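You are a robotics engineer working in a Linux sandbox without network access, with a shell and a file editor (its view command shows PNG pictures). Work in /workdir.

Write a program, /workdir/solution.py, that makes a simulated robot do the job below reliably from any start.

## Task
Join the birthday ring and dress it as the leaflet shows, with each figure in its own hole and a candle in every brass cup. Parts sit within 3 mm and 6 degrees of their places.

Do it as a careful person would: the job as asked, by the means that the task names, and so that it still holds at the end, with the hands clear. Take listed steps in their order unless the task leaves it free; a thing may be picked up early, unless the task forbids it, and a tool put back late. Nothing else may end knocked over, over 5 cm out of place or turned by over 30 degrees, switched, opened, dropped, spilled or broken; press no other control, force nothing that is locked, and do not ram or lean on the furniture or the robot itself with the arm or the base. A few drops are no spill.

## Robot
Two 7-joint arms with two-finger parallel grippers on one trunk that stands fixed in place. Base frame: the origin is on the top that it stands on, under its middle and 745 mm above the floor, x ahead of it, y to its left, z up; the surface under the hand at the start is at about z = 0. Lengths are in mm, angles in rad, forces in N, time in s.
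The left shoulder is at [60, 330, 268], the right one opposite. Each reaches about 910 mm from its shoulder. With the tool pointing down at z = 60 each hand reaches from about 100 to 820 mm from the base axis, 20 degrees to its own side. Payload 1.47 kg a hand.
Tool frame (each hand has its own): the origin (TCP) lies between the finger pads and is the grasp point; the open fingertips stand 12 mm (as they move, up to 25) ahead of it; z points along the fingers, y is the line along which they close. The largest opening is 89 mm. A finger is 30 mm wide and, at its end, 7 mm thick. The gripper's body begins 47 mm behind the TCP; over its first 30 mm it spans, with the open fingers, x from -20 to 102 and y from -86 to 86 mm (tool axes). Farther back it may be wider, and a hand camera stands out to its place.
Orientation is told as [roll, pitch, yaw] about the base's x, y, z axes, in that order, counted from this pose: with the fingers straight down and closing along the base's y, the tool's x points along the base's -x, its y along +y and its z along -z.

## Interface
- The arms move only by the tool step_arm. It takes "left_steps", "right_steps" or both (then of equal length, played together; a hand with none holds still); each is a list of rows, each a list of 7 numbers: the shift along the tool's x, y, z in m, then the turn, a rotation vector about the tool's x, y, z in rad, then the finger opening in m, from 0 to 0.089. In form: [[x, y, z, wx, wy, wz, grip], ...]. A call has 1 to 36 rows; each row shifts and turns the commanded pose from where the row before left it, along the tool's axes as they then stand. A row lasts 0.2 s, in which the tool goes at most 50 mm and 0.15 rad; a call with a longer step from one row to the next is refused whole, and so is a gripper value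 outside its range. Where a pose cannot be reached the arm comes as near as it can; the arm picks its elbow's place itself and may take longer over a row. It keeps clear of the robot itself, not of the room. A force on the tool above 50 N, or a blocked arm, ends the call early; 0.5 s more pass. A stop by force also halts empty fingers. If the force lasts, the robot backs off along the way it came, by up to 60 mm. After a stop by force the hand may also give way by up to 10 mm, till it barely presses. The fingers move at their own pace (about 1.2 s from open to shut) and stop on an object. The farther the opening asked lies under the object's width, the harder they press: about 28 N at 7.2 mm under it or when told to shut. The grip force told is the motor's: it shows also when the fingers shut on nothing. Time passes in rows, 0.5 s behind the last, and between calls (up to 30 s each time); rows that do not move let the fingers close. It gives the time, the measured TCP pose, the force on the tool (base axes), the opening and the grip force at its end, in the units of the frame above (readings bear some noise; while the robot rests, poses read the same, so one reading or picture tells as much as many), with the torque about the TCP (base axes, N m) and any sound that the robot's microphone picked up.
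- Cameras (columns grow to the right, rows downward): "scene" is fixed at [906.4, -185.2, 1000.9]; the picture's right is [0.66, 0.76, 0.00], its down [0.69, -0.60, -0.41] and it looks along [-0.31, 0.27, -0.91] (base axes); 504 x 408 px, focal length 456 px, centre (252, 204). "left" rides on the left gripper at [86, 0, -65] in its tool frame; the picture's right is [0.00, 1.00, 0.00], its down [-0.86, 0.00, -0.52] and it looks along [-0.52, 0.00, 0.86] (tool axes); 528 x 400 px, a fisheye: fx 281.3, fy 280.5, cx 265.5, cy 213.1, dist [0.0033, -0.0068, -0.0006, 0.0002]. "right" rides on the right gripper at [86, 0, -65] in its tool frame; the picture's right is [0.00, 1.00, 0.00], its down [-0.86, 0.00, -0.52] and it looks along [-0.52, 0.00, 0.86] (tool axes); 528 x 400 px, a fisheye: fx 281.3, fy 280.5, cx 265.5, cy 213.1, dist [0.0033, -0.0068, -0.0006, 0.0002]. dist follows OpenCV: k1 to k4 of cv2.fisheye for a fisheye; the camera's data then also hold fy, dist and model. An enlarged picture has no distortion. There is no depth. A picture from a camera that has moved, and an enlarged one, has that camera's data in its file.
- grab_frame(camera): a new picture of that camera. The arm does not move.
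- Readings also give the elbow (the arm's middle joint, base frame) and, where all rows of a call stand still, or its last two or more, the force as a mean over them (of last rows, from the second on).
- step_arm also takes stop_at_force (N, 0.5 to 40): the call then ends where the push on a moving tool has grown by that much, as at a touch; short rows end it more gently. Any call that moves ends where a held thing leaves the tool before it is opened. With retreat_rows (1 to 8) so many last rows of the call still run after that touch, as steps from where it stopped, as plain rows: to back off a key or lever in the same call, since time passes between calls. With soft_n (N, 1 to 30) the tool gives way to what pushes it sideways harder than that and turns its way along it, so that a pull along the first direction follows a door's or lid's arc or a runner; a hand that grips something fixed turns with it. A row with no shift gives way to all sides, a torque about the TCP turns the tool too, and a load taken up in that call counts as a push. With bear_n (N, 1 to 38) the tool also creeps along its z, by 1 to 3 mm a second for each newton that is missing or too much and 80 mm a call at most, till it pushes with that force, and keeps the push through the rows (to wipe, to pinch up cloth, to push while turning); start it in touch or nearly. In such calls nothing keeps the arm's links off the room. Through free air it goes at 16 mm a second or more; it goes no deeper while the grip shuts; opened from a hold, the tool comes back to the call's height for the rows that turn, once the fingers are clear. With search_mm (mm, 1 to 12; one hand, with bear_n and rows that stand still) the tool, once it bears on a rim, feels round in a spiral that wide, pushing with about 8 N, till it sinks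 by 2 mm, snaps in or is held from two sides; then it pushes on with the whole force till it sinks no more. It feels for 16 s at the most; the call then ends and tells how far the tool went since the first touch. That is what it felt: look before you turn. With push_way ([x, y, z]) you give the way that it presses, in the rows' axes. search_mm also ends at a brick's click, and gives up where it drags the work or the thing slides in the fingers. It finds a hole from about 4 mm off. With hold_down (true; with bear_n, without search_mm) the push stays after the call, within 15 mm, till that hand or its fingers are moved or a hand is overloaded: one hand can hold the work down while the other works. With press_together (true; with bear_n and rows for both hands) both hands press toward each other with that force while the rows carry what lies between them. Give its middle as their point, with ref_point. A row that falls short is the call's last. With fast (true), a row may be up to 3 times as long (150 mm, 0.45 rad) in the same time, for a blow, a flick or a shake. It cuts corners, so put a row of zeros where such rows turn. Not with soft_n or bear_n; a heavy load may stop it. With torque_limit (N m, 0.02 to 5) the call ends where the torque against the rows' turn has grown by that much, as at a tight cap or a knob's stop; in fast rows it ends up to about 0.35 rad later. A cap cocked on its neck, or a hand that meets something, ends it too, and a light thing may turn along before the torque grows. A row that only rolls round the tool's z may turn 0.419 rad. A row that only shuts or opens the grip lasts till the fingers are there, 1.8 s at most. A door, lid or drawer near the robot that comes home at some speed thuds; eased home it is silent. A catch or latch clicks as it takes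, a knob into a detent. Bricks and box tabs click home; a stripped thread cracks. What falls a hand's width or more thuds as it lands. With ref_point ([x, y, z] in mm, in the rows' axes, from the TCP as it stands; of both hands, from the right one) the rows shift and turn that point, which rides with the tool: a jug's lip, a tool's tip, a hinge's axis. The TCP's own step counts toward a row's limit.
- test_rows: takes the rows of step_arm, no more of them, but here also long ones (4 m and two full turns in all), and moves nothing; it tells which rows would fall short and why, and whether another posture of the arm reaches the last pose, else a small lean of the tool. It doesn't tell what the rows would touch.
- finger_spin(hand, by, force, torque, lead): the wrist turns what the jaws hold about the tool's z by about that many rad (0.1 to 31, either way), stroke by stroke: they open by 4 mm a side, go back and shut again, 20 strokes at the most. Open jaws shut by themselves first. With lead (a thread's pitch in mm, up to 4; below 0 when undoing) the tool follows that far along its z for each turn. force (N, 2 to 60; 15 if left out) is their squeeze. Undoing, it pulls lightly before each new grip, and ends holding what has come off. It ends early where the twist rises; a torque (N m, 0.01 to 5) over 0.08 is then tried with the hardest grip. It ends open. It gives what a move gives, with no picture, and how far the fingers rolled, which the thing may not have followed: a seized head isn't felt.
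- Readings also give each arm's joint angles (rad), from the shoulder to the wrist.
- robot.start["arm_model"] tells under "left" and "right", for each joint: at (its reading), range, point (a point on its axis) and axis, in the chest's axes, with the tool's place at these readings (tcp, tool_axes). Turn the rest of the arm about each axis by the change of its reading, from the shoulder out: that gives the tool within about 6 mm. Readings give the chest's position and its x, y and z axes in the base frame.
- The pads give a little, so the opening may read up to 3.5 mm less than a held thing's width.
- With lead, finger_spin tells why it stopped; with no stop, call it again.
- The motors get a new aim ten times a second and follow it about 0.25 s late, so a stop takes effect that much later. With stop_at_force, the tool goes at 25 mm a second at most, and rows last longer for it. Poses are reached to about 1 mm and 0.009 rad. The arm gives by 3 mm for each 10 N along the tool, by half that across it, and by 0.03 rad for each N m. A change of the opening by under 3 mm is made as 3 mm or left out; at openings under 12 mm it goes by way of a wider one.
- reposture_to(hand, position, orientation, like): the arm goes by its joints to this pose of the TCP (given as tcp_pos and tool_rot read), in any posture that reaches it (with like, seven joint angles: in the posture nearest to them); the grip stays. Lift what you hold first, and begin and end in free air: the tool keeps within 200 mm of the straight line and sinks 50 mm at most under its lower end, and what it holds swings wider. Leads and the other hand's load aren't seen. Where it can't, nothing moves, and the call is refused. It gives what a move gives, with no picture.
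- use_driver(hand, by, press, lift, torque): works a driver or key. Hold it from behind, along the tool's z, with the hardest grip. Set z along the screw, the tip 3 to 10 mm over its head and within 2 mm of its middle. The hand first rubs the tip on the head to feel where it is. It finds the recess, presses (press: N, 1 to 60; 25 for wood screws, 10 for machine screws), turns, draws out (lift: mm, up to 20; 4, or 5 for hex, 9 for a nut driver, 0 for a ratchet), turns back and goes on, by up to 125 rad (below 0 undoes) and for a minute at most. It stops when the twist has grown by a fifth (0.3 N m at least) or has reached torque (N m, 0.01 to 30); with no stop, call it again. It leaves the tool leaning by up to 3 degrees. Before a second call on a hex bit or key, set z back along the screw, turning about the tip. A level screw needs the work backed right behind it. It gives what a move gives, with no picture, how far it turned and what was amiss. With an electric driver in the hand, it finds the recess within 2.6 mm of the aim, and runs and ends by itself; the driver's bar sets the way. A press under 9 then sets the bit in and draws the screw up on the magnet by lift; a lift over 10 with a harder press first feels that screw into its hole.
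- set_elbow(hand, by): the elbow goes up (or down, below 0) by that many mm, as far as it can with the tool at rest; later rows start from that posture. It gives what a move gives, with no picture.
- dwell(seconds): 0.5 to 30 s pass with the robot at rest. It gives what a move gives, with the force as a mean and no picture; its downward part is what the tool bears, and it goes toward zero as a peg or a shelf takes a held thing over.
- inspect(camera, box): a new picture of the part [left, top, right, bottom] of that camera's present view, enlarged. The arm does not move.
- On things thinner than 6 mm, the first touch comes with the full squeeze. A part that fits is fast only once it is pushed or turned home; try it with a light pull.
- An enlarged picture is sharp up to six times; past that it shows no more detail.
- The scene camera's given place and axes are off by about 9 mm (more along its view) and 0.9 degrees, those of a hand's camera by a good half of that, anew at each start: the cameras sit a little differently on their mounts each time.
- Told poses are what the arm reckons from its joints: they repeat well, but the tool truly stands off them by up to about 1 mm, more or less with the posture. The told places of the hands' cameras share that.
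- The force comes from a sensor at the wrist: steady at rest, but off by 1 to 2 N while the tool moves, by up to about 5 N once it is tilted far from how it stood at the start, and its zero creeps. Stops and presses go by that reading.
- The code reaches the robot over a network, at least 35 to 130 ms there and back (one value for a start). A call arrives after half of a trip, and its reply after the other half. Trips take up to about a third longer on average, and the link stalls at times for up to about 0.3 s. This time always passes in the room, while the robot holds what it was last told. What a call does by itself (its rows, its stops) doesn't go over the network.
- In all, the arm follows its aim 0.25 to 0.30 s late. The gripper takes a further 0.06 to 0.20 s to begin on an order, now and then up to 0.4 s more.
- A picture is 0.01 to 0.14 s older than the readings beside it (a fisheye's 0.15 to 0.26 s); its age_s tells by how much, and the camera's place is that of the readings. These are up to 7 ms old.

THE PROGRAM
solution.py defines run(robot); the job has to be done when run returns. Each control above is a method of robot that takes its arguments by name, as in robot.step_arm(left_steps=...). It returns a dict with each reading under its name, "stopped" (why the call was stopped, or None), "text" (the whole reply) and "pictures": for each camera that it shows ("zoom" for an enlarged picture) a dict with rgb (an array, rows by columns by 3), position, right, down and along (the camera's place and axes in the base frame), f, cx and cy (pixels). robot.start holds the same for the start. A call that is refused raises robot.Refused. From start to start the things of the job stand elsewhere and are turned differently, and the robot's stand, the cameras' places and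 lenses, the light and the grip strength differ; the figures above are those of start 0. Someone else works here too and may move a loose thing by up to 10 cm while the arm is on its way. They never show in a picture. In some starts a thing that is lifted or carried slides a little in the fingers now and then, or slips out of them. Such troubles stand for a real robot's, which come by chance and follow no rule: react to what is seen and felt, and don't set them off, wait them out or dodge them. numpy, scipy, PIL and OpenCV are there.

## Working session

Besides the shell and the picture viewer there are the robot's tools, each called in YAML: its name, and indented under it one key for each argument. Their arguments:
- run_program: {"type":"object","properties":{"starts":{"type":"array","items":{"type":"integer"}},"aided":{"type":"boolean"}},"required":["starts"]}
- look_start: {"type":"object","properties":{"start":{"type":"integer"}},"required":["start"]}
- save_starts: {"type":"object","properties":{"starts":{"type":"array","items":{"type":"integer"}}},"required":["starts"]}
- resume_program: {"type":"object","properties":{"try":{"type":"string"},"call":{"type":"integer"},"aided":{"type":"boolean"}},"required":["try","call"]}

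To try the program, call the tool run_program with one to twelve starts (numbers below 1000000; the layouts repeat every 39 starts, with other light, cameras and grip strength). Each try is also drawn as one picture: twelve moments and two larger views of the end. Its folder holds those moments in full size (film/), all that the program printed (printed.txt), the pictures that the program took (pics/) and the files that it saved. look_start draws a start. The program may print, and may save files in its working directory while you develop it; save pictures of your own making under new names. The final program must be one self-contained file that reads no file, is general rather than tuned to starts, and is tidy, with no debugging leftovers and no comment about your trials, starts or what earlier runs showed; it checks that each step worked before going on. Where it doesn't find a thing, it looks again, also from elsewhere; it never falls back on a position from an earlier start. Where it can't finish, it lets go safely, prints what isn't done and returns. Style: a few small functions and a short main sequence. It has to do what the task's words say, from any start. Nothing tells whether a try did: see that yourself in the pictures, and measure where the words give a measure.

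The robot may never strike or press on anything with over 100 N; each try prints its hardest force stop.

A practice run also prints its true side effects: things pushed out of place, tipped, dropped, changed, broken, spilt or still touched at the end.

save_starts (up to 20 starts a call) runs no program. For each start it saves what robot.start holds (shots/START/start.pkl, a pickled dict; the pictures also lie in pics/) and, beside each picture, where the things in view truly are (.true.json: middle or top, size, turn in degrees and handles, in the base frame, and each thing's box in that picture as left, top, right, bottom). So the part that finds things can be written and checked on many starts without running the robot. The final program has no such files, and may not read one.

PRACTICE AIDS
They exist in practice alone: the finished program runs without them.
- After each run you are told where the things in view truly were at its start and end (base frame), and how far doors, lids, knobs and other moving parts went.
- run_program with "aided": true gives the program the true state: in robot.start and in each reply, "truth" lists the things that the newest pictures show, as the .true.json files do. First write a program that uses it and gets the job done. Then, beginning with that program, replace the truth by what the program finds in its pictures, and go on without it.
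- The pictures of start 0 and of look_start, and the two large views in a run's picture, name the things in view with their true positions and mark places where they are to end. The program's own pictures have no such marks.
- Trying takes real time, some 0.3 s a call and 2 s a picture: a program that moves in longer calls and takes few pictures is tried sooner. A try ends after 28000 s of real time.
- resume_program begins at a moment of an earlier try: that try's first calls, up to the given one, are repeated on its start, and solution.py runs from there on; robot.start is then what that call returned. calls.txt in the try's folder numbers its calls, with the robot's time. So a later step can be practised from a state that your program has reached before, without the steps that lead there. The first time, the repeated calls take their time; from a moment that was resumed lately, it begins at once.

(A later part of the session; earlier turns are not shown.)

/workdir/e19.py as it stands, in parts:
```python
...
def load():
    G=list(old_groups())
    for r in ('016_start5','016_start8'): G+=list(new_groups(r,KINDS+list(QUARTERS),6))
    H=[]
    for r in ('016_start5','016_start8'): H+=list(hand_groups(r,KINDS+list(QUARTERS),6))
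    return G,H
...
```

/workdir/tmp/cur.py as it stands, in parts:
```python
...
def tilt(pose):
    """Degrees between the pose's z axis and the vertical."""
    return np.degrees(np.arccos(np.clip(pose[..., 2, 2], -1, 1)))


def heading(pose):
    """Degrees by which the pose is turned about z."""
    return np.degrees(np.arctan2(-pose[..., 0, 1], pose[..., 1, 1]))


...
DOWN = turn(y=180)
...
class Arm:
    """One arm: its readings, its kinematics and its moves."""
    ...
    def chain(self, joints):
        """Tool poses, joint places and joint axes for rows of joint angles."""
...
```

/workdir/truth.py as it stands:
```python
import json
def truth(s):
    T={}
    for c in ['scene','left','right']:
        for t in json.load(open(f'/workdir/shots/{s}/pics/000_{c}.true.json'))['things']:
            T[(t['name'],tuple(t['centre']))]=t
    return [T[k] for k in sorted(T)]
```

```bash
cd /workdir && cat src/e_table.py
```

```text
# ----------------------------------------------------------------- the table

def viewpoint(arm, target, distance, earlier, heights):
    """A pose from which the arm's camera sees the target from a new side, if there is one."""
    yaw, lean, off = grid(np.arange(0, 360, 30) + rng.uniform(0, 30), (-20, 0, 20), (8, 18, 28)).T
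    poses = (shift(*target) @ turn(z=yaw) @ turn(y=-lean) @ DOWN @ shift(*-CAMERA[:3, 3])
             @ turn(y=-off) @ shift(z=-distance) @ turn(y=off))
    rays = unit((poses @ CAMERA)[:, :3, 3] - target)
    hidden = heights.clearance(target + rays[:, None] * np.linspace(50, distance, 30)[:, None]) < 0
    cost = abs(lean) / 40 + 3 * np.maximum(.75 - rays[:, 2], 0) + 3 * hidden
    for view in earlier:
        apart = np.degrees(np.arccos((rays @ unit(view.camera[:3, 3] - target)).clip(-1, 1)))
        cost += np.maximum(50 - apart, 0) / 8
    points = apply(poses, hand_points(int(arm.grip), 10))
    free = arm.may_reach(poses) & (heights.clearance(points) > 10) & (points[..., 2].min(1) > 90)
    return easiest(arm, poses, np.where(free, cost, np.inf), heights, strain=.3)[1]


def easiest(arm, poses, costs, heights, strain=.1):
    """The cost and the pose that is cheapest once the way there is counted in; no pose if none can be reached."""
    able = np.isfinite(costs) & arm.may_reach(poses)
    if not able.any():
        return np.inf, None
    costs = costs[able] + strain * arm.efforts(poses[able], heights).min(0)
    return costs.min(), poses[able][costs.argmin()] if costs.min() < np.inf else None


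def snap(arm, target=None, radius=None):
    """A picture from the arm's camera; with a radius, an enlarged one of what lies about the target."""
    if not radius:
        return View(arm.robot.grab_frame(camera=arm.side)["pictures"][arm.side], arm)
    arm.hold_still()
    camera, size = arm.pose @ CAMERA, np.array(arm.lens["rgb"].shape[1::-1])
    half = arm.lens["f"] * np.arctan(radius / norm(target - camera[:3, 3]))
    middle = project(arm.lens, camera, target).clip(0, size)
    box = np.r_[(middle - half).clip(0), (middle + half).clip(0, size)]
    return View(arm.robot.inspect(camera=arm.side, box=box.astype(int).tolist())["pictures"]["zoom"], arm)


class Table:
    """Where everything stands, and the looking that keeps this up to date."""

    def __init__(self, robot):
        self.arms = [Arm(robot, side) for side in ("left", "right")]
        self.board, self.leaflet = Thing("board"), Thing("leaflet")
        self.parts = [Thing(kind) for kind in (*QUARTERS, *FIGURES, *["cup"] * 4, *["candle"] * 4)]
        self.quarters = dict(zip(QUARTERS, self.parts))
        self.green = self.quarters["green"]
        self.green.place = Place("green", "green", np.eye(4))
        self.calibrated = False

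    def known(self, *without):
        things = [self.board, self.leaflet, *self.parts]
        return [thing for thing in things if thing.pose is not None and thing not in without]

    def loose(self, *without):
        return [part for part in self.known(self.board, self.leaflet, *without) if not part.place]

    def joined(self):
        return [quarter for quarter in self.quarters.values() if quarter.place]

    def unfilled(self):
        return [place for place in PLACES if not any(part.place is place for part in self.parts)]

    def centre(self):
        return (self.green.pose @ shift(-RING_RADIUS, 0, 20))[:3, 3]

    def goal(self, place):
        """Where a part belongs. A quarter aims to close the ring; one between two others shares any misfit."""
        before = self.quarters[place.quarter].pose
        if place.kind not in QUARTERS:
            return before @ place.offset
        count = QUARTERS.index(place.kind) + 1
        after = self.quarters[QUARTERS[count % 4]]
        start = before @ around(45, SLACK)
        end = (after.pose if after.place else self.green.pose @ around(90 * count, SLACK)) @ around(-45, SLACK)
        along = np.degrees(np.arctan2(end[1, 3] - start[1, 3], end[0, 3] - start[0, 3]))
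        first, last = (shift(*joint[:3, 3]) @ turn(z=along - 90 + angle) @ around(-angle, SLACK)
                       for joint, angle in ((start, -45), (end, 45)))
        return (first + last) / 2 if after.place else first

    def fills(self, part, pose, place):
        """Whether the part, in this pose, sits in that place."""
        if part.kind != place.kind or not self.quarters[place.quarter].place:
            return False
        off, middle = inv(self.goal(place)) @ pose, part.shape.middle[None]
        straight = tilt(off) < 6 if part.shape.is_round else tilt(off) < 3 and abs(heading(off)) < 6
        return straight and norm(apply(off, middle) - middle) < 3

    def heights(self, *without, floor=0):
        return Heights(self.known(*without), floor if self.calibrated or self.leaflet.pose is not None else 270)

    def sights(self, views, thing, *without):
        return [Sight(view, thing, self.known(thing, *without)) for view in views]

    def rest(self, *arms):
        for arm in arms:
            arm.rest(self.heights(floor=TALLEST))

    def go(self, arm, pose):
        """Send an arm to a pose, with the other one out of its way. An empty hand keeps high."""
        self.rest(*[other for other in self.arms if other is not arm])
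        arm.travel(pose, self.heights(floor=0 if arm.load else TALLEST))

    def look(self, target, distance, count, radius=None, arms=None):
        """Pictures of the target from several sides, by the nearer arm as far as it can."""
        views, heights = [], self.heights()
        for arm in arms or sorted(self.arms, key=lambda arm: norm(arm.home[:3, 3] - target)):
            while len(views) < count and (pose := viewpoint(arm, target, distance, views, heights)) is not None:
                self.go(arm, pose)
                views.append(snap(arm, target, radius))
        if not views:
            raise Setback("no camera gets a view of the spot")
        return views

    def calibrate(self):
        """Find the large things, then each camera's true seat by looking at the green quarter."""
        views = []
        self.rest(*self.arms)
        for arm in self.arms:
            self.go(arm, shift(60, -.75 * arm.home[1, 3]) @ arm.home)
            views.append(snap(arm))
            ahead = views[-1].pixels(grid(range(400, 650, 10), range(-300, 250, 10), [BOARD_TOP]))
            arm.grey = np.median(sample(views[-1].colour, ahead[None])[0], 0)
        self.find_large_things(views)
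        for arm in self.arms:
            views = [view for distance in (280, 190)
                     for view in self.look(self.green.middle, distance, 2, 90, [arm])]
            self.green.pose, support = fit(self.sights(views, self.green), self.green.pose, self.green.pose, 9 * FLAT,
                                           (14, 14, 10, 8, 6, 4, 3, 2, 1, 1, .7, .7), (6, 6, 10, .012, .012, .012))
            if support < SURE:
                arm.mount = np.eye(4)
                raise Setback(f"the {arm.side} camera cannot make out the green quarter")
        self.calibrated = True

    def find_large_things(self, views):
        x, y = grid(range(340, 740, 20), range(-300, 300, 20)).T
        self.board.pose = search_flat([Sight(view, self.board, []) for view in views], shift(x, y))
        x, y, yaw = grid(range(-360, -140, 20), range(-240, 240, 20), (-20, -10, 0, 10, 20)).T
        self.leaflet.pose = search_flat([Sight(view, self.leaflet, []) for view in views],
                                        self.board.pose @ shift(x, y) @ turn(z=yaw))
        if self.green.pose is None:
            self.green.pose = self.board.pose @ shift(z=BOARD_TOP)
        span, frame = 180 // len(self.joined()), shift(*self.centre())
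        x, y, yaw = grid(range(-135, 136, 15), range(-135, 136, 15), range(-span, span, 15)).T
        self.shift_ring(search_flat(self.ring_sights(views, *self.parts),
                                    frame @ shift(x, y) @ turn(z=yaw) @ inv(frame) @ self.green.pose))

    def survey(self):
        """Look over the whole table, follow what has moved and find what is missing."""
        views = []
        for y in (-330, -110, 110, 330):
            views += self.look(apply(self.board.pose, rng.normal([[-10, y, 20]], [30, 20, 0]))[0], 300, 3)
        self.find_large_things(views)
        for part in self.loose():
            pose, sureness = refine(self.sights(views, part), part.pose)
            part.pose = pose if sureness > GOOD else None
        for part in self.parts:
            if part.pose is None:
                self.find(part, views)

    def find(self, part, views):
        for part.pose, sureness in search(self.sights(views, part), self.board.pose, self.leaflet.pose):
            if sureness > SURE or self.locate(part):
                return
        part.pose = None

    def locate(self, part):
        """Look closely at where a part is thought to be; note what place it fills and tell whether it is there."""
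        views = self.look(part.middle, 200, 3, part.shape.radius + 45)
        sights = self.sights(views, part)
        pose, sureness = surest([refine(sights, part.pose), search_near(sights, part.middle, 6)])
        part.pose = part.place = None
        if sureness > GOOD:
            part.pose = pose
            part.place = next((place for place in self.unfilled() if self.fills(part, pose, place)), None)
        for other in self.parts:
            if other.place and not self.quarters[other.place.quarter].place:
                other.place = None
        return sureness > GOOD

    def ring_sights(self, views, *without):
        """Sights of all the joined quarters, each as a part of the green one."""
        members = {quarter: Thing(quarter.kind, quarter.shape.moved(inv(self.green.pose) @ quarter.pose))
                   for quarter in self.joined()}
        return [Sight(view, member, self.known(quarter, *without))
                for quarter, member in members.items() for view in views]

    def shift_ring(self, green_pose):
        change = green_pose @ inv(self.green.pose)
        for part in self.parts:
            if part.place:
                part.pose = change @ part.pose

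    def follow_ring(self, views):
        """The ring lies loose, so every use of it begins with fitting it anew."""
        sights = self.ring_sights(views)
        pose, support = fit(sights, self.green.pose, shift(*self.centre()), 3 * FLAT + [0, 0, .3, 0, 0, 0],
                            (8, 5, 3, 2, 1.3, .8))
        if quality(sights, pose, support) < GOOD:
            raise Setback("the ring is not where it was")
        self.shift_ring(pose)

    def check_ring(self):
        """Measure each joint of the ring, and look whether all that has been put in place is there."""
        views = self.look(self.centre(), 250, 3, 125)
        self.follow_ring(views)
        for quarter in self.joined():
            quarter.pose = fit(self.sights(views, quarter), quarter.pose, quarter.pose, FLAT, (3, 2, 1.3, .8))[0]
        for part in self.parts[1:]:
            if part.place:
                part.pose = self.goal(part.place) if part.shape.is_round else part.pose
                pose, sureness = refine(self.sights(views, part), part.pose)
                if not (sureness > GOOD and self.fills(part, pose, part.place) or self.locate(part)):
                    raise Setback(f"a {part.kind} is gone from its place")

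    def berths(self, part, rest):
        """Poses for setting a part down on the board, with room around it and clear of the ring."""
        x, y, yaw, side = rng.uniform([-150, -370, 0, 0], [150, 370, 360, 2], (3000, 4)).T
        poses = self.board.pose @ shift(x, y, BOARD_TOP) @ turn(z=yaw) @ rest
        poses = poses @ turn(z=180 * (side > 1) * part.shape.is_round)
        points = apply(poses, part.shape.corners[::3])
        from_ring = norm((points - self.centre())[..., :2], axis=2).min(1)
        room = np.minimum(self.heights(part).room(points).min(1), from_ring - SITE)
        best = np.argsort(from_ring / 8 - np.minimum(room, 45))[:60]
        return poses[best[room[best] > 8]]
```

```bash
cd /workdir && cat src/f_work.py; cat dev_trace.py
```

```text
# ------------------------------------------------------------------ handling

Plan = namedtuple("Plan", "cost arm tool held_at")
PLAY, HOVER = 12, 32


@lru_cache(None)
def grips(shape):
    """The ways to hold a shape: how much each is disliked, and the shape's pose in the tool frame."""
    tip, ways = fingertip(shape.width), []
    choices = (grid(range(-100, 101, 10), (-12, -8, 0, 8, 12), (3, 5, 8, 12)) if shape.is_round
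               else grid(range(-20, 21, 10), [0], (4, 7)))
    for hold, (lean, aside, depth) in product(shape.holds, choices):
        held_at = inv(hold @ turn(y=lean) @ DOWN @ shift(aside, 0, depth - tip))
        x, y, z = apply(held_at, shape.corners).T
        if not ((abs(y) > shape.width / 2 + 1.5) & (abs(x) < 17) & (z < tip + 2)).any():
            off_middle = norm((hold[:3, 3] - shape.middle)[:2])
            ways.append(((aside / 10) ** 2 + 5 / depth + off_middle / 40, held_at))
    return ways


def likenesses(shape, pose):
    """All the poses in which a shape looks as it does in this one."""
    if not shape.is_round:
        return pose[None]
    if tilt(pose) > .5:
        pose = shift(*pose[:3, 3]) @ turn(z=np.degrees(np.arctan2(pose[1, 2], pose[0, 2]))) @ turn(y=tilt(pose))
    return pose @ turn(z=np.arange(0, 360, 15))


def awkwardness(tools):
    """A cost for leaning the hand; its fingers have to close along a fairly level line."""
    lean, slant = tilt(tools @ DOWN), abs(tools[:, 2, 1])
    return np.where((lean < 72) & (slant < .45), (lean / 35) ** 2 + lean / 60 + 3 * slant, np.inf)


def crowding(tools, shape, heights):
    """The awkwardness of each tool pose, with a cost for coming near anything."""
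    costs = awkwardness(tools)
    for margin, price in ((1, np.inf), (2.5, 2), (5, .8), (9, .4)):
        able = np.flatnonzero(costs < np.inf)
        points = np.vstack([hand_points(shape.width + play, margin) for play in (0, PLAY)])
        costs[able[heights.clearance(apply(tools[able], points)) < 0]] += price
    return costs


def best_plan(table, part, goals):
    """The best way for one arm to take the part and set it into one of the goals, if there is any."""
    heights, starts = table.heights(part), likenesses(part.shape, part.pose)
    ways = [(dislike + rng.uniform(0, .2), held_at, starts @ inv(held_at), goals @ inv(held_at))
            for dislike, held_at in grips(part.shape)]
    bounds = [dislike + awkwardness(takes).min() + awkwardness(puts).min(initial=np.inf)
              for dislike, _, takes, puts in ways]
    best = Plan(np.inf, None, None, None)
    for i in np.argsort(bounds):
        dislike, held_at, takes, puts = ways[i]
        if bounds[i] + .5 >= best.cost:
            break
        take_costs = crowding(takes, part.shape, heights)
        if dislike + take_costs.min() >= best.cost:
            continue
        put_costs = crowding(puts, part.shape, heights)
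        for arm in table.arms:
            if dislike + take_costs.min() + put_costs.min() + .3 < best.cost:
                cost, tool = easiest(arm, takes, take_costs, heights)
                cost += dislike + (easiest(arm, puts, put_costs, heights)[0] if cost < np.inf else 0)
                best = Plan(cost, arm, tool, held_at) if cost < best.cost else best
    return best if best.arm else None


def raised(tool, height):
    """The tool pose drawn up, in the plane between the fingers."""
    up = unit(np.eye(3)[2] - tool[2, 1] * tool[:3, 1])
    return shift(*up * height / up[2]) @ tool


def take(table, part, plan):
    """Hover over the part, make sure of it, grip it and lift it."""
    arm, tool, shape = plan.arm, plan.tool, part.shape
    arm.grip = shape.width + PLAY
    fingertips = apply(tool, hand_points(arm.grip, 0))[:, 2].min()
    height = part.points[:, 2].max() + 15 - fingertips
    table.go(arm, raised(tool, height))
    sights = table.sights([snap(arm, part.middle, shape.radius + 25)], part)
    pose, support = fit(sights, part.pose, centred(shape, part.pose), [.3, .3, .03, 1e-4, 1e-4, .003])
    if quality(sights, pose, support) < GOOD or norm(centred(shape, pose) - centred(shape, part.pose)) > 4:
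        raise Setback(f"the {part.kind} is not where it was")
    tool = pose @ inv(part.pose) @ tool
    arm.move([raised(tool, height)])
    if arm.move([tool], pace=5, stop_at_force=5):
        if norm((arm.pose - tool)[:3, 3]) > 3:
            raise Setback(f"the hand met something on its way to the {part.kind}")
        arm.move([raised(arm.pose, 1)])
    arm.set_grip(0)
    if abs(arm.read("finger_gap") - shape.width) > 4:
        raise Setback(f"the fingers did not shut on the {part.kind}")
    arm.load, part.held_at, part.pose = part, plan.held_at, None
    arm.move([raised(arm.pose, HOVER)], pace=12)


def see_load(arm):
    """Find how the part lies in the fingers."""
    part, pose = arm.load, arm.pose @ arm.load.held_at
    view = snap(arm, centred(part.shape, pose)[:3, 3], part.shape.radius + 12)
    sights, finds = [Sight(view, part, [])], []
    pads = view.tool @ shift(z=fingertip(part.shape.width) - 7)
    for swivel, slide in [(0, 0), *product((0, -12, 12, -30, 30, -50, 50), (-2, 4, 10))]:
        guess = shift(z=-slide) @ pads @ turn(y=swivel) @ inv(pads) @ view.tool @ part.held_at
        finds.append(fit(sights, guess, pads, [2, .3, 2, .01, .1, .02], (6, 4, 3, 2, 1.3, .8, .5)))
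        if finds[-1][1] > .62:
            break
    pose, support = surest(finds)
    if support < .42:
        raise Setback(f"the {part.kind} has shifted in the fingers")
    part.held_at = inv(view.tool) @ pose


def best_tool(table, arm, goals):
    """The best tool pose that brings the load into one of the goals."""
    heights, tools = table.heights(), goals @ inv(arm.load.held_at)
    tool = easiest(arm, tools, crowding(tools, arm.load.shape, heights), heights)[1]
    if tool is None:
        raise Setback(f"there is no way to set the {arm.load.kind} down")
    return tool


def line_up(table, arm, place):
    """Hover over the place till the load and the ring, seen together, are in line; gives the pose to go down to."""
    for looks in range(5):
        tool = best_tool(table, arm, likenesses(arm.load.shape, table.goal(place)))
        off = norm(untwist(inv(arm.pose) @ shift(z=HOVER) @ tool).reshape(2, 3), axis=1)
        if looks and (off < [3, .05]).all():
            arm.move([shift(z=HOVER) @ tool])
            return tool
        table.go(arm, shift(z=HOVER) @ tool)
        see_load(arm)
        table.follow_ring([snap(arm, (table.goal(place) @ shift(z=20))[:3, 3], 110)])
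    raise Setback(f"the {arm.load.kind} does not come into line with its place")


def let_go(arm):
    part, arm.load = arm.load, None
    part.pose = arm.pose @ part.held_at
    arm.set_grip(part.shape.width + PLAY)
    arm.move([raised(arm.pose, HOVER)], pace=12)


def insert(table, arm, place):
    """Lower the load into its place and press it home; if it catches, line it up anew."""
    part = arm.load
    for _ in range(4):
        tool = line_up(table, arm, place)
        arm.move([shift(z=-1) @ tool], pace=2, stop_at_force=4)
        if (arm.pose - tool)[2, 3] > 1.5:
            arm.hold_still(12, bear_n=8, push_way=(-arm.pose[2, :3]).tolist())
        if (arm.pose - tool)[2, 3] < 3:
            let_go(arm)
            part.pose, part.place = table.goal(place), place
            return table.check_ring()
        arm.move([shift(z=HOVER) @ tool], pace=8)
    raise Setback(f"the {part.kind} does not go into its place")


def set_down(table, arm, berths):
    """Lower the load onto a free spot till it touches."""
    tool = best_tool(table, arm, berths)
    table.go(arm, shift(z=HOVER / 2) @ tool)
    goal = tool @ arm.load.held_at
    see_load(arm)
    tool = best_tool(table, arm, goal[None])
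    arm.move([shift(z=HOVER / 2) @ tool])
    arm.move([shift(z=-5) @ tool], pace=2, stop_at_force=3)
    let_go(arm)


def move_aside(table, part):
    """Move a part to a free spot, as upright as it can be set there; tells whether there was a way."""
    for rest in part.shape.rests:
        berths = table.berths(part, rest)
        if tilt(rest) < tilt(part.pose) + 20 and (plan := best_plan(table, part, berths)):
            take(table, part, plan)
            set_down(table, plan.arm, berths)
            part.stands_free = tilt(rest) < 1
            return True
    return False


def in_the_way(table, part):
    """The loose parts that lie on this one or on the ring's site, the uppermost first."""
    def covers(other):
        points = apply(part.pose, part.shape.cloud)
        return other.middle[2] > part.middle[2] and (Heights([other]).under(points) > points[:, 2]).mean() > .05

    return sorted((other for other in table.loose(part)
                   if covers(other) or norm((other.points - table.centre())[:, :2], axis=1).min() < SITE),
                  key=lambda other: -other.middle[2])


def advance(table, place):
    """Fill the place, or else do one move that makes way for that."""
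    goal = table.goal(place)
    part = min((part for part in table.loose() if part.kind == place.kind), default=None,
               key=lambda part: norm(part.middle - goal[:3, 3]))
    if not part or not table.locate(part):
        raise Setback(f"a {place.kind} is missing")
    if part.place:
        return
    movers = in_the_way(table, part)
    if not movers:
        if plan := best_plan(table, part, likenesses(part.shape, goal)):
            take(table, part, plan)
            return insert(table, plan.arm, place)
        gaps = {other: min(norm(other.middle - spot) for spot in (part.middle, goal[:3, 3])) for other in table.loose(part)}
        movers = sorted((other for other in gaps if gaps[other] < 150), key=gaps.get)
        movers.insert(len(movers) * part.stands_free, part)
    for mover in movers:
        if mover is not part and not table.locate(mover):
            raise Setback(f"a {mover.kind} is missing")
        if mover.place or move_aside(table, mover):
            return
    raise Setback(f"there is no way to take the {part.kind}")


def free_hands(table):
    """After a setback, set down whatever a hand still holds and draw the hands back."""
    for arm in table.arms:
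        if arm.load and arm.read("finger_gap") > 5:
            put_away(table, arm)
        arm.load = None
        if arm.grip == 0:
            arm.set_grip(arm.read("finger_gap") + PLAY)
        if arm.pose[2, 3] < 150:
            arm.move([raised(arm.pose, 60)], pace=12)
    table.rest(*table.arms)


def put_away(table, arm):
    """Lower a load that cannot be used till it touches, over a free spot if there is a way to one."""
    part = arm.load
    try:
        berths = np.concatenate([table.berths(part, rest) for rest in part.shape.rests])
        table.go(arm, shift(z=HOVER) @ best_tool(table, arm, berths))
    except Setback as setback:
        print(f"Setback: {setback}.")
    arm.load = None
    arm.move([shift(z=-150) @ arm.pose], pace=3, stop_at_force=3)
    arm.set_grip(part.shape.width + PLAY)


# ------------------------------------------------------------------- the job

def run(robot):
    table, in_order = Table(robot), False
    for _ in range(60):
        try:
            if not in_order:
                free_hands(table) if table.calibrated else table.calibrate()
                table.survey()
                table.check_ring()
                in_order = True
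            if not table.unfilled():
                break
            advance(table, table.unfilled()[0])
        except Setback as setback:
            print(f"Setback: {setback}.")
            in_order = False
    free_hands(table)
    for place in table.unfilled():
        print(f"Not done: the {place.kind} at the {place.quarter} quarter.")


import pickle, time, traceback, builtins
class Cap(Exception): pass
class D: setbacks=0; t=0; n=0; table=None; q=0; sup=0; truth=[]; calls=0; depth=0
def r(x,k=1): return np.round(x,k).tolist()
def log(*a): print(f"{D.t:6.0f} c{D.calls} v{D.n}",*a,file=D.log)
def desc(p): return None if p is None else f"{r(p[:3,3])} t{tilt(p):.0f} h{heading(p):.1f}"
def vs(t,pose=None):
    pose=t.pose if pose is None else pose
    key={'cup':'candle cup','candle':'birthday candle'}.get(t.kind,t.kind)
    c=[x for x in D.truth if key in x['name']]
    if not c or pose is None: return ''
    mid=apply(pose,t.shape.middle[None])[0]; x=min(c,key=lambda x:norm(mid-x['centre']))
    return f"[err {r(mid-x['centre'])} true tilt {x['tilt']}]"
class Spy:
    def __init__(s,rb): s.rb=rb; s.start=rb.start; s.Refused=rb.Refused
    def __getattr__(s,n):
        def f(**k):
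            D.calls+=1
            if D.calls>1300 or D.setbacks>6: raise Cap()
            o=getattr(s.rb,n)(**k); D.t=o.get('time',D.t); D.truth=o.get('truth') or D.truth
            if o.get('stopped') or 'bear_n' in k or 'hud' in o.get('text',''):
                side='left' if 'left_steps' in k else 'right'
                log('  ',n,{a:b for a,b in k.items() if a in('bear_n','stop_at_force')},'stopped:',o.get('stopped'),o.get(side+'_tcp_pos'),o.get(side+'_force'),o.get(side+'_finger_gap'),o.get('sound',''))
            return o
        return f
def wrap(owner,name,after=None,before=None):
    g=globals(); f=getattr(owner,name) if owner else g[name]
    def w(*a,**k):
        b=before(*a,**k) if before else None; t0=time.process_time()
        try: o=f(*a,**k)
        except Setback as e:
            if not hasattr(e,'seen'): e.seen=1; D.setbacks+=1; log('!! SETBACK in',name,e,f'q={D.q:.2f}')
            raise
        D.dt=time.process_time()-t0
        if after: after(o,b,*a,**k)
        return o
    setattr(owner,name,w) if owner else g.__setitem__(name,w)
def rec(v,b,arm,target=None,radius=None):
    D.n+=1; T=D.table; lens={k:x for k,x in v.lens.items() if k!='rgb'}
    jpg=cv2.imencode('.jpg',v.lens['rgb'],[cv2.IMWRITE_JPEG_QUALITY,96,cv2.IMWRITE_JPEG_SAMPLING_FACTOR,cv2.IMWRITE_JPEG_SAMPLING_FACTOR_444])[1]
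    things=[T.board,T.leaflet,*T.parts]
    pickle.dump(dict(n=D.n,side=arm.side,lens=lens,jpg=jpg,tool=v.tool,gap=v.gap,mount=arm.mount,grey=arm.grey,target=target,radius=radius,truth=D.truth,why=[f.name for f in traceback.extract_stack()],
        load=things.index(arm.load) if arm.load else None,world=[(t.kind,t.pose,bool(t.place),t.held_at) for t in things]),D.rec); D.rec.flush()
def delta(a,b,frame): return r(untwist(inv(frame)@b@inv(a)@frame)*[1,1,1,57.3,57.3,57.3])
wrap(None,'snap',rec)
wrap(None,'quality',lambda o,b,s,p,sup:(setattr(D,'q',o),setattr(D,'sup',sup),setattr(D,'pose',p)))
wrap(None,'surest',lambda o,b,f:setattr(D,'q',o[1]))
wrap(None,'refine',lambda o,b,*a:setattr(D,'ref',o))
wrap(Table,'__init__',lambda o,b,T,rb:setattr(D,'table',T))
wrap(Table,'calibrate',lambda o,b,T:log('calibrated',desc(T.green.pose),vs(T.green),[r(untwist(a.mount)*[1,1,1,57,57,57]) for a in T.arms]))
wrap(Table,'find',lambda o,b,T,p,v:log('  find',p.kind,desc(p.pose),vs(p)) if T.surveyed or p.pose is None or tilt(p.pose)>10 else None)
Table.surveyed=False
wrap(Table,'survey',lambda o,b,T:(setattr(T,'surveyed',True),log('survey',f'{D.dt:.0f}s board',desc(T.board.pose),'leaflet',desc(T.leaflet.pose))))
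wrap(Table,'locate',lambda o,b,T,p:log('  locate',p.kind,desc(p.pose),f'q={D.q:.2f}',vs(p)))
wrap(Table,'follow_ring',lambda o,b,T,v:log('  ring',len(v),delta(b,T.green.pose,shift(*T.centre())),f'q={D.q:.2f}'),lambda T,v:T.green.pose)
wrap(Table,'fills',lambda o,b,T,p,pose,pl:log('  fills',o,p.kind,pl.quarter,r(apply(inv(T.goal(pl))@pose,p.shape.middle[None])[0]-p.shape.middle),f't{tilt(pose):.0f} h{heading(inv(T.goal(pl))@pose)*(not p.shape.is_round):.1f} q={D.q:.2f}',vs(p,pose)) if p.place and not o or o and (p is D.last or not p.place) else None)
wrap(Table,'check_ring'); wrap(Table,'look'); wrap(Arm,'travel'); wrap(Arm,'step')
wrap(Arm,'move',lambda o,b,a,w,**k:log('   fell short',a.side,r(untwist(inv(a.pose)@w[-1]),2),r(a.read('joint angles'),2)) if o=='it fell short' else None)
wrap(None,'advance',None,lambda T,p:log('== advance',p.kind,p.quarter))
def planned(o,b,T,p,g):
    if not o: return log('  no plan',p.kind,len(g),f'{D.dt:.0f}s')
    h=inv(p.shape.holds[0])@inv(o.held_at)
    log('  plan',p.kind,len(g),o.arm.side,f'cost {o.cost:.1f} lean {tilt(o.tool@DOWN):.0f} phi {tilt(h@DOWN):.0f} hold at {r(inv(h)[:3,3],0)} {D.dt:.0f}s')
wrap(None,'best_plan',planned)
wrap(None,'take',lambda o,b,T,p,pl:(setattr(D,'last',p),log('  took',p.kind,delta(b,D.pose,centred(p.shape,b)),f'q={D.q:.2f} gap',pl.arm.read('finger_gap'))),lambda T,p,pl:p.pose)
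wrap(None,'see_load',lambda o,b,a:log('  load',delta(b,a.load.held_at,shift(z=15)),f's={D.q:.2f} gap',a.read('finger_gap'),vs(a.load,a.pose@a.load.held_at)),lambda a:a.load.held_at)
wrap(None,'line_up',lambda o,b,T,a,p:log('  lined up',r(o[:3,3]),f'lean {tilt(o@DOWN):.0f}',r(a.read('joint angles'))))
for n in ('insert','set_down','best_tool','move_aside','put_away'): wrap(None,n,None,(lambda n:lambda *a:log('  ',n) if n not in('insert','best_tool') else None)(n))
_run=run
def run(robot):
    D.log=open('log.txt','w',buffering=1); D.rec=open('rec.pkl','wb'); D.last=None; cv2.setNumThreads(1)
    try: _run(Spy(robot))
    except Cap: log('CAPPED')
    except Exception: log(traceback.format_exc()); raise
    log('END',f'cpu {time.process_time():.0f}s')
```

```bash
cd /workdir && cat edit.py rp.py ds.py lg.sh sb.sh sv.py; ls; ls tries 2>/dev/null | tail -30
```

```text
def sub(f,*pairs):
    f=f if '.' in f else __import__('glob').glob(f'/workdir/src/{f}_*.py')[0]; s=open(f).read()
    for a,b in zip(pairs[::2],pairs[1::2]):
        if isinstance(a,tuple):
            i=s.index(a[0]);j=s.index(a[1],i) if a[1] else len(s);s=s[:i]+b+s[j:]
        else:
            assert s.count(a)==1,(f,a,s.count(a));s=s.replace(a,b)
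    open(f,'w').write(s)
"""replay helpers for rec.pkl"""
from off import *
def records(run):
    f=open(f'runs/{run}/rec.pkl','rb');R={}
    try:
        while 1: d=pickle.load(f);R[d['n']]=d
    except EOFError: return R
ST=pickle.load(open('shots/0/start.pkl','rb'))
class NoBot: start=ST
def build(d):
    """view, things, load"""
    a=FakeArm(NoBot,d['side']);a.pose=d['tool'];a.gap=d['gap'];a.mount=d['mount'];a.grey=d['grey'];W=[]
    for k,p,pl,h in d['world']: t=Thing(k);t.pose=p;t.place=pl;t.held_at=h;W.append(t)
    a.load=W[d['load']] if d['load'] is not None else None
    v=View(dict(d['lens'],rgb=cv2.imdecode(d['jpg'],1)),a);v.W=W;v.d=d
    return v
def known(v,*wo): return [t for t in v.W if t.pose is not None and t not in wo]
def draw(v,pairs,k=1):
    im=cv2.resize(v.lens['rgb'],None,fx=k,fy=k,interpolation=cv2.INTER_CUBIC)
    for t,pose,others,col in pairs:
        P,N,*_=Sight(v,t,others).outline(pose,max(1.,t.shape.radius/100)) if 1 else 0
        if len(P)==0: continue
        for u in (v.pixels(P)+.5)*k-.5: cv2.circle(im,(int(u[0]*16),int(u[1]*16)),10,col,-1,shift=4)
    return im
MAG=(255,0,255);CY=(0,255,255)
def show(run,ns,cols=3,scale=1,k=1):
    R=records(run);ims=[]
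    for n in ns:
        v=build(R[n]);pairs=[(t,t.pose,known(v,t),MAG) for t in known(v) if v.shows(t.middle) or t.shape.radius>60]
        if v.load: pairs.append((v.load,v.tool@v.load.held_at,[],CY))
        im=draw(v,pairs,k);cv2.putText(im,str(n),(5,20),0,.7,(255,255,255),2);ims.append(im)
    sheet(ims,cols,scale=scale)
if __name__=='__main__': show(sys.argv[1],[int(a) for a in sys.argv[2:]])
"""datasets: groups (kind, views, others, pose, truth)"""
from rp import *
import e12
def tkey(k): return {'cup':'candle cup','candle':'birthday candle'}.get(k,k)
def nearest_truth(d,k,p):
    c=[x for x in d['truth'] if tkey(k) in x['name']]
    return min(c,key=lambda x:norm(p-x['centre'])) if c else None
def old_groups():
    for s in STARTS:
        arms,V=loadviews(s);W=e12.truthworld(s)
        for h,a in arms.items(): a.mount,a.grey=e12.M[s,h]
        for tag in sorted({v.tag for v in V if v.tag.startswith('close')}):
            P=np.array(tag.split()[1:],float);C=[v for v in V if v.tag==tag]
            for t in W[2:]:
                if t.kind=='leaflet' or norm((t.middle-P)[:2])>75 or not t.shape.is_round: continue
                O=[o for o in W if o is not t and o.ok]
                p=t.pose if t.ok else search_near([Sight(v,t,O) for v in C],np.array(t.centre),5)[0]
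                if p is not None: yield t.kind,C,O,p,dict(centre=t.centre,tilt=t.tilt),f'old{s}'
def new_groups(run,kinds,limit=10):
    R=records(run);cnt={}
    ns=[n for n,d in R.items() if 'locate' in d['why']]
    for i in range(0,len(ns)-2,3):
        if ns[i+2]!=ns[i]+2: continue
        d=R[ns[i]]
        for j,(k,p,pl,h) in enumerate(d['world']):
            if p is None or k not in kinds or pl: continue
            mid=apply(p,SHAPES[k].middle[None])[0];x=nearest_truth(d,k,mid)
            if norm(mid-d['target'])>(60 if k=='candle' else 5) or x is None or norm(mid-x['centre'])>6 or cnt.get(k,0)>=limit: continue
            cnt[k]=cnt.get(k,0)+1;V=[build(R[n]) for n in ns[i:i+3]]
            if x['tilt']==0: p=shift(*x['centre'][:2],x['foot_top_z'][0])
            yield k,V,known(V[0],V[0].W[j]),p,x,f'{run}/{ns[i]}'
def hand_groups(run,kinds,limit=10):
    R=records(run);cnt={};last=-9
    for n,d in R.items():
        if 'see_load' in d['why']:
            first=n-last>2;last=n;k=d['world'][d['load']][0]
            if not first or k not in kinds or cnt.get(k,0)>=limit: continue
            cnt[k]=cnt.get(k,0)+1;v=build(d);p=v.tool@v.load.held_at
            yield k,[v],None,p,nearest_truth(d,k,apply(p,SHAPES[k].middle[None])[0]),f'{run}/{n}'
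def sights_of(k,V,O,shape=None):
    t=Thing(k,shape)
    if O is None: V[0].load.shape=t.shape;t=V[0].load
    return [Sight(v,t,O or []) for v in V]
#!/bin/bash
# lg.sh run from to : compact log
sed -E "s/stopped: stopped in (row [0-9]+) \((left|right) hand\): the force on the tool changed by as much as was asked[^[]*/touch \1 /; s/step_arm //; s/\{'stop_at_force': ([0-9.]+)\}/g\1/; s/\{'bear_n': ([0-9.]+)\} stopped: None/bear\1/; s/ true tilt / T/; s/, /,/g; s/  +/ /g; s/-0\.0([],])/0\1/g; s/\b0\.0([],])/0\1/g" runs/$1/log.txt | sed -n "${2:-1},${3:-\$}p" | cut -c1-${W:-170}
#!/bin/bash
# sb.sh run before starts... : setbacks with context
r=$1; b=$2; shift; shift
for s in "$@"; do echo "#### $s"; ./lg.sh ${r}_start$s | grep -n -B$b 'SETBACK\|END\|CAPPED' | awk '!(/no way there/ && c++>1)' | grep -v '^--' | sed -E 's/^([0-9]+)[-:] ?[0-9]+ /\1 /' | head -${N:-40} | cut -c1-${W:-160}; done
"""sv.py run start:view ... : draw stored views with the world (magenta) and the load as of the NEXT record (cyan)"""
from rp import *
run=sys.argv[1];C={};ims=[]
for a in sys.argv[2:]:
    s,n=a.split(':');n=int(n);R=C.get(s) or C.setdefault(s,records(f'{run}_start{s}'));v=build(R[n])
    pairs=[(t,t.pose,known(v,t),MAG) for t in known(v) if (v.shows(t.middle) or t.shape.radius>60) and 'see_load' not in R[n]['why']]
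    if v.load:
        pairs.append((v.load,v.tool@v.load.held_at,[],(255,255,0)))
        if n+1 in R: pairs.append((v.load,v.tool@R[n+1]['world'][R[n]['load']][3],[],CY))
    im=draw(v,pairs);cv2.putText(im,a,(5,20),0,.7,(255,255,255),2);ims.append(im)
sheet(ims,3 if len(ims)<7 else 4,scale=1 if len(ims)<7 else .75)
body.py
build.sh
dev.py
dev_collect.py
dev_trace.py
ds.py
e1.py
e10.py
e11.py
e12.py
e13.py
e14.py
e15.py
e16.py
e17.py
e18.py
e19.py
e2.py
e20.py
e21.py
e22.py
e23.py
e24.py
e25.py
e26.py
e3.py
e4.py
e5.py
e6.py
e7.py
e8.py
e9.py
edit.py
lg.sh
lib0.py
off.py
pics
rp.py
runs
sb.sh
shots
solution.py
src
start0
sv.py
tmp
tools_sheet.py
truth.py
vis0.py
```

```bash
cd /workdir && cat e25.py e26.py e20.py e23.py
```

```text
from rp import *
for s in sys.argv[2:]:
    R=records(f'{sys.argv[1]}_start{s}');last=None;o=[];le=None
    for n,d in R.items():
        for x in d['truth']:
            if 'leaflet' in x['name']:
                k=(tuple(x['centre']),x['yaw'])
                if k!=last: o.append(f"v{n} {x['centre'][:2]} {x['yaw']} size {x['size'] if last is None else ''}");last=k
        p=d['world'][1][1]
        if p is not None and (le is None or not np.allclose(p,le)): le=p;o.append(f"<{np.round((p@shift(-96))[:2,3]).tolist()} {heading(p):.0f}>")
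    print(s,*o[:12])
from rp import *
def leaflet_truth(R,n):
    for m in sorted(R,key=lambda m:abs(m-n)):
        for x in R[m]['truth']:
            if 'leaflet' in x['name']: return shift(*x['centre'][:2])@turn(z=x['yaw']-90)@shift(96)
def surveys(R):
    ns=[n for n,d in R.items() if 'survey' in d['why'] and 'locate' not in d['why']]
    return [ns[i:i+12] for i in range(0,len(ns)-11,12)]
if __name__=='__main__':
    R=records('017_start11');ns=[1,2]+surveys(R)[2];ims=[]
    for n in ns:
        v=build(R[n]);t=Thing('leaflet');p=leaflet_truth(R,n)
        if v.arm.grey is None: v.arm.grey=R[5]['grey']
        im=draw(v,[(t,p,[],MAG)])
        if n in ns[:2] or v.shows(apply(p,np.array([[-30,0,60.]]))[0]): ims+=[im,np.uint8(255*np.dstack([Sight(v,t,[]).paint]*3))]
    sheet(ims[:16],4,scale=.7)
from e19 import *
G,H=load()
print('candle',[np.round(apply(q:=refine(sights_of(k,V,O),p)[0],SHAPES[k].middle[None])[0]+q[:3,2]*2-x['centre'],1).tolist() for k,V,O,p,x,n in G if k=='candle'])
r=np.random.default_rng(1);ims=[]
for k,V,O,p,x,name in H:
    v=V[0];S=sights_of(k,V,None);sh=SHAPES[k];pads=v.tool@shift(z=fingertip(sh.width)-7);out=[]
    for j in range(4):
        p0=pads@twist(r.normal(size=6)*[1.5,.3,1.5,.01,.08,.01]*(j>0))@inv(pads)@p
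        q,sup=fit(S,p0,pads,[2,.3,2,.01,.1,.02],(6,4,3,2,1.3,.8,.5));out.append(q)
        if j==0: q0,s0=q,sup
    e=apply(q0,sh.middle[None])[0]-x['centre']
    print(name,k,'err',np.round(e,1),'tilt',round(tilt(q0),1),x['tilt'],f'sup {s0:.2f} q {quality(S,q0,s0):.2f} spread foot',np.round([norm((q-q0)[:3,3]) for q in out[1:]],1))
    ims.append(draw(v,[(v.load,q0,[],CY)]))
sheet(ims[::3],5,scale=.6)
"""survey test with current Table logic on stored survey views"""
from e12 import *
import cur
from multiprocessing import Pool
def one(s):
    cv2.setNumThreads(1);t0=time.time()
    arms,V=loadviews(s);W=truthworld(s);out=[]
    for h,a in arms.items(): a.mount,a.grey=M[s,h]
    T=Table(types.SimpleNamespace(start=pickle.load(open(f'shots/{s}/start.pkl','rb'))));T.board.pose=W[0].pose;T.green.pose=W[1].pose
    views=[v for v in V if v.tag=='survey'];T.find_large_things(views)
    for p in T.parts[1:]:
        F=search(T.sights(views,p),T.board.pose,T.leaflet.pose);o=[];good=None
        for pose,q in F:
            if pose is None: continue
            p.pose=pose;x=min((t for t in W[2:] if t.kind==p.kind),key=lambda t:norm(p.middle-t.centre),default=None)
            if x is None: o.append('?');good=pose;continue
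            e=norm(p.middle-x.centre);ok=e<4 and abs(tilt(pose)-x.tilt)<10
            if e<12 and good is None: good=pose
            if q>.25: o.append(f"{q:.2f}{'' if ok else f'!{e:.0f}/{tilt(pose)-x.tilt:.0f}'}")
        p.pose=good;out.append(p.kind[:3]+' '+','.join(o))
    return f'{s} n{len(views)} {time.time()-t0:.0f}s '+'|'.join(out)
if __name__=='__main__':
    for o in Pool(2).imap(one,[int(a) for a in sys.argv[1:]] or STARTS): print(o,flush=True)
```

```bash
cd /workdir && export OMP_NUM_THREADS=1 && cat off.py | head -60; grep -rhi "reposture" runs/*/printed.txt runs/*/calls.txt 2>/dev/null | sed -E 's/[-0-9.]+/N/g' | sort | uniq -c | sort -rn | head -8 | cut -c1-400; cat > e27.py <<'E'
from off import *
import json,glob
st=pickle.load(open('shots/0/start.pkl','rb'))
class B: start=st
for side,q in (('right',[.3,.1,-.75,1.45,0,1.45,-.4]),('left',[.4,.1,0,1.45,0,1.45,.4])):
    a=Arm(B,side);print(a.limits.T.round(2).tolist());T,P,A=a.chain(np.array([q]));print(T[0,:3,3].round(),tilt(T[0]@DOWN).round(),heading(T[0]@DOWN).round(),P[0,[0,1,3,5]].round().tolist(),A[0,1].round(2))
for s in range(39):
    J=json.load(open(glob.glob(f'shots/{s}/pics/*scene.true.json')[0]));J=J if isinstance(J,list) else J.get('things',J)
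    x=[x for x in J if 'leaflet' in x['name']]
    print(s,*[(y.get('centre') or y.get('middle'),y['yaw']) for y in x],end='; ')
E
python e27.py
```

```text
"""offline helpers"""
import glob,pickle,types,time,sys,subprocess
src=''.join(open(f).read() for f in sorted(glob.glob('/workdir/src/[a-z]_*.py'))); open('/workdir/tmp/cur.py','w').write(src)
sys.path.insert(0,'/workdir/tmp')
from cur import *
from truth import truth
from known import KNOWN
class FakeArm(Arm):
    pose=None
    def read(s,n): return s.gap
def loadviews(s,pat='runs/01[45]_start%d'):
    st=pickle.load(open(f'shots/{s}/start.pkl','rb')); r=types.SimpleNamespace(start=st); arms={h:FakeArm(r,h) for h in('left','right')}; V=[]
    for tag,side,pic,tool,gap in pickle.load(open(glob.glob(pat%s)[0]+'/views.pkl','rb')):
        a=arms[side];a.pose=tool;a.gap=gap;v=View(pic,a);v.tag=tag;V.append(v)
    return arms,V
STARTS=[0,1,4,7,13,19,26,27,32,38]
def overlay(v,things,k=1):
    im=cv2.resize(v.lens['rgb'],None,fx=k,fy=k,interpolation=cv2.INTER_CUBIC)
    for t in things:
        if t.pose is None: continue
        P,N,*_=Sight(v,t,[]).outline(t.pose,max(1.,t.shape.radius/100))
        for u in (v.pixels(P)+.5)*k-.5: cv2.circle(im,(int(u[0]*16),int(u[1]*16)),6,(255,0,255),-1,shift=4)
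    return im
def sheet(ims,cols,name='tmp/a.png',scale=1):
    h=max(i.shape[0] for i in ims);w=max(i.shape[1] for i in ims);S=np.zeros((h*-(-len(ims)//cols),w*cols,3),np.uint8)
    for k,i in enumerate(ims): S[k//cols*h:k//cols*h+i.shape[0],k%cols*w:k%cols*w+i.shape[1]]=i
    cv2.imwrite(name,cv2.resize(S,None,fx=scale,fy=scale,interpolation=cv2.INTER_AREA)[...,::-1])
    357 N N s reposture_to
      1     ANr=ANrobotNreposture_to(hand=h,position=[float(x) for x in p],orientation=[float(x) for x in RNrpy(R)],like=[float(x) for x in q])
[[-3.05, -2.02, -3.05, -0.05, -3.05, -1.66, -3.05], [3.05, 2.06, 3.05, 3.16, 3.05, 3.11, 3.05]]
[ 541. -549.  419.] 10.0 177.0 [[60.0, -330.0, 268.0], [60.0, -330.0, 268.0], [135.0, -344.0, 556.0], [443.0, -485.0, 649.0]] [-0.3   0.96 -0.  ]
[[-3.05, -2.02, -3.05, -0.05, -3.05, -1.66, -3.05], [3.05, 2.06, 3.05, 3.16, 3.05, 3.11, 3.05]]
[550. 123. 405.] 8.0 180.0 [[60.0, 330.0, 268.0], [60.0, 330.0, 268.0], [135.0, 298.0, 554.0], [449.0, 165.0, 639.0]] [ 0.39  0.92 -0.  ]
0; 1 ([181.0, -41.0, 133.0], 97.0); 2 ([229.0, -2.0, 133.0], 91.0); 3; 4 ([287.0, -168.0, 133.0], 87.0); 5 ([285.0, 0.0, 133.0], 90.0); 6; 7 ([285.0, 0.0, 133.0], 90.0); 8 ([303.0, -49.0, 133.0], 89.0); 9 ([297.0, 9.0, 133.0], 91.0); 10 ([287.0, 22.0, 133.0], 95.0); 11; 12; 13; 14 ([285.0, -57.0, 133.0], 90.0); 15 ([281.0, 3.0, 133.0], 83.0); 16 ([285.0, -50.0, 133.0], 90.0); 17; 18; 19 ([229.0, -40.0, 133.0], 91.0); 20 ([278.0, -117.0, 133.0], 93.0); 21; 22; 23 ([285.0, -100.0, 133.0], 90.0); 24; 25 ([228.0, -41.0, 133.0], 84.0); 26 ([185.0, -36.0, 133.0], 85.0); 27 ([290.0, 54.0, 133.0], 88.0); 28 ([285.0, -100.0, 133.0], 90.0); 29 ([233.0, -95.0, 133.0], 89.0); 30 ([238.0, -162.0, 133.0], 89.0); 31; 32 ([230.0, -32.0, 133.0], 90.0); 33; 34 ([194.0, 39.0, 133.0], 90.0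); 35 ([240.0, -36.0, 133.0], 86.0); 36; 37; 38 ([191.0, 42.0, 133.0], 91.0); 
```

```bash
cd /workdir && export OMP_NUM_THREADS=1 && cat > e27.py <<'E'
from off import *
st=pickle.load(open('shots/0/start.pkl','rb'))
class B: start=st
for q in ([.4,.1,-.8,1.6,0,1.45,-.4],[.4,.15,-.8,1.6,.1,1.45,-.4],[.4,.15,-.8,1.6,-.1,1.45,-.4],[.4,.1,-.8,1.65,.07,1.4,-.4]):
  for side in ('left','right'):
    a=Arm(B,side);T,P,A=a.chain(np.array([q]));print(side,T[0,:3,3].round(),tilt(T[0]@DOWN).round(),heading(T[0]@DOWN).round(),P[0,[3,5]].round().tolist())
E
python e27.py; grep -rh "efus" runs/01[3-5]*/printed.txt | cut -c1-300 | sed -E 's/[-0-9.]+/N/g' | sort | uniq -c | head; ./lg.sh 017_start9 | grep -B6 -m1 "no way there"; ./lg.sh 017_start14 | grep -B6 -m1 "no way there"; tail -3 runs/017_start9/calls.txt | cut -c1-300
```

```text
left [526. 519. 355.] 4.0 180.0 [[135.0, 339.0, 556.0], [458.0, 471.0, 599.0]]
right [ 526. -519.  355.] 4.0 -180.0 [[135.0, -339.0, 556.0], [458.0, -471.0, 599.0]]
left [539. 496. 335.] 1.0 -180.0 [[148.0, 334.0, 552.0], [473.0, 465.0, 583.0]]
right [ 539. -496.  335.] 1.0 180.0 [[148.0, -334.0, 552.0], [473.0, -465.0, 583.0]]
left [521. 539. 340.] 12.0 178.0 [[148.0, 334.0, 552.0], [473.0, 465.0, 583.0]]
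right [ 521. -539.  341.] 12.0 -178.0 [[148.0, -334.0, 552.0], [473.0, -465.0, 583.0]]
left [533. 506. 337.] 1.0 -180.0 [[135.0, 339.0, 556.0], [459.0, 473.0, 582.0]]
right [ 533. -506.  337.] 1.0 180.0 [[135.0, -339.0, 556.0], [459.0, -473.0, 582.0]]
 342 c129 v40 plan red 1 right cost 1.4 lean 0 phi 0 hold at [0,0,16.0] 0s
 364 c137 v41 took red [0.1,0.1,0,0,0,0] q=0.91 gap 44.8
 376 c141 v42 load [-0.2,0.3,-0.9,0,0,0.2] s=0.79 gap 44.8 [err [-0.5,-0.6,-0.2] T0]
 376 c143 v43 !! SETBACK in follow_ring the ring is not where it was q=0.51
 376 c143 v43 put_away
 383 c145 v43 g3 touch row 13 [648.4,-209.1,36.7] [0,0,-0.1] 44.8 
 420 c160 v49 !! SETBACK in travel the right arm has no way there q=0.51
 1293 c597 v153 locate gnome None q=0.52 
 1293 c597 v153 !! SETBACK in check_ring a gnome is gone from its place q=0.52
 1439 c636 v168 fills True gnome blue [-0.6,1.1,1.2] t0 h-0.0 q=0.74 [err [-0.4,-0.3,1.2] T0]
 1439 c636 v168 locate gnome [516.6,23.7,18.2] t0 h40.9 q=0.74 [err [-0.4,-0.3,1.2] T0]
 1439 c636 v168 find gnome [516.6,23.7,18.2] t0 h40.9 [err [-0.4,-0.3,1.2] T0]
 1439 c636 v168 survey 37s board [575.8,-49.7,0] t0 h0.1 leaflet [367.5,-58.5,0] t0 h1.6
 1439 c636 v168 !! SETBACK in travel the left arm has no way there q=0.74
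158 415.2 s grab_frame
159 419.7 s step_arm
160 419.7 s grab_frame
```

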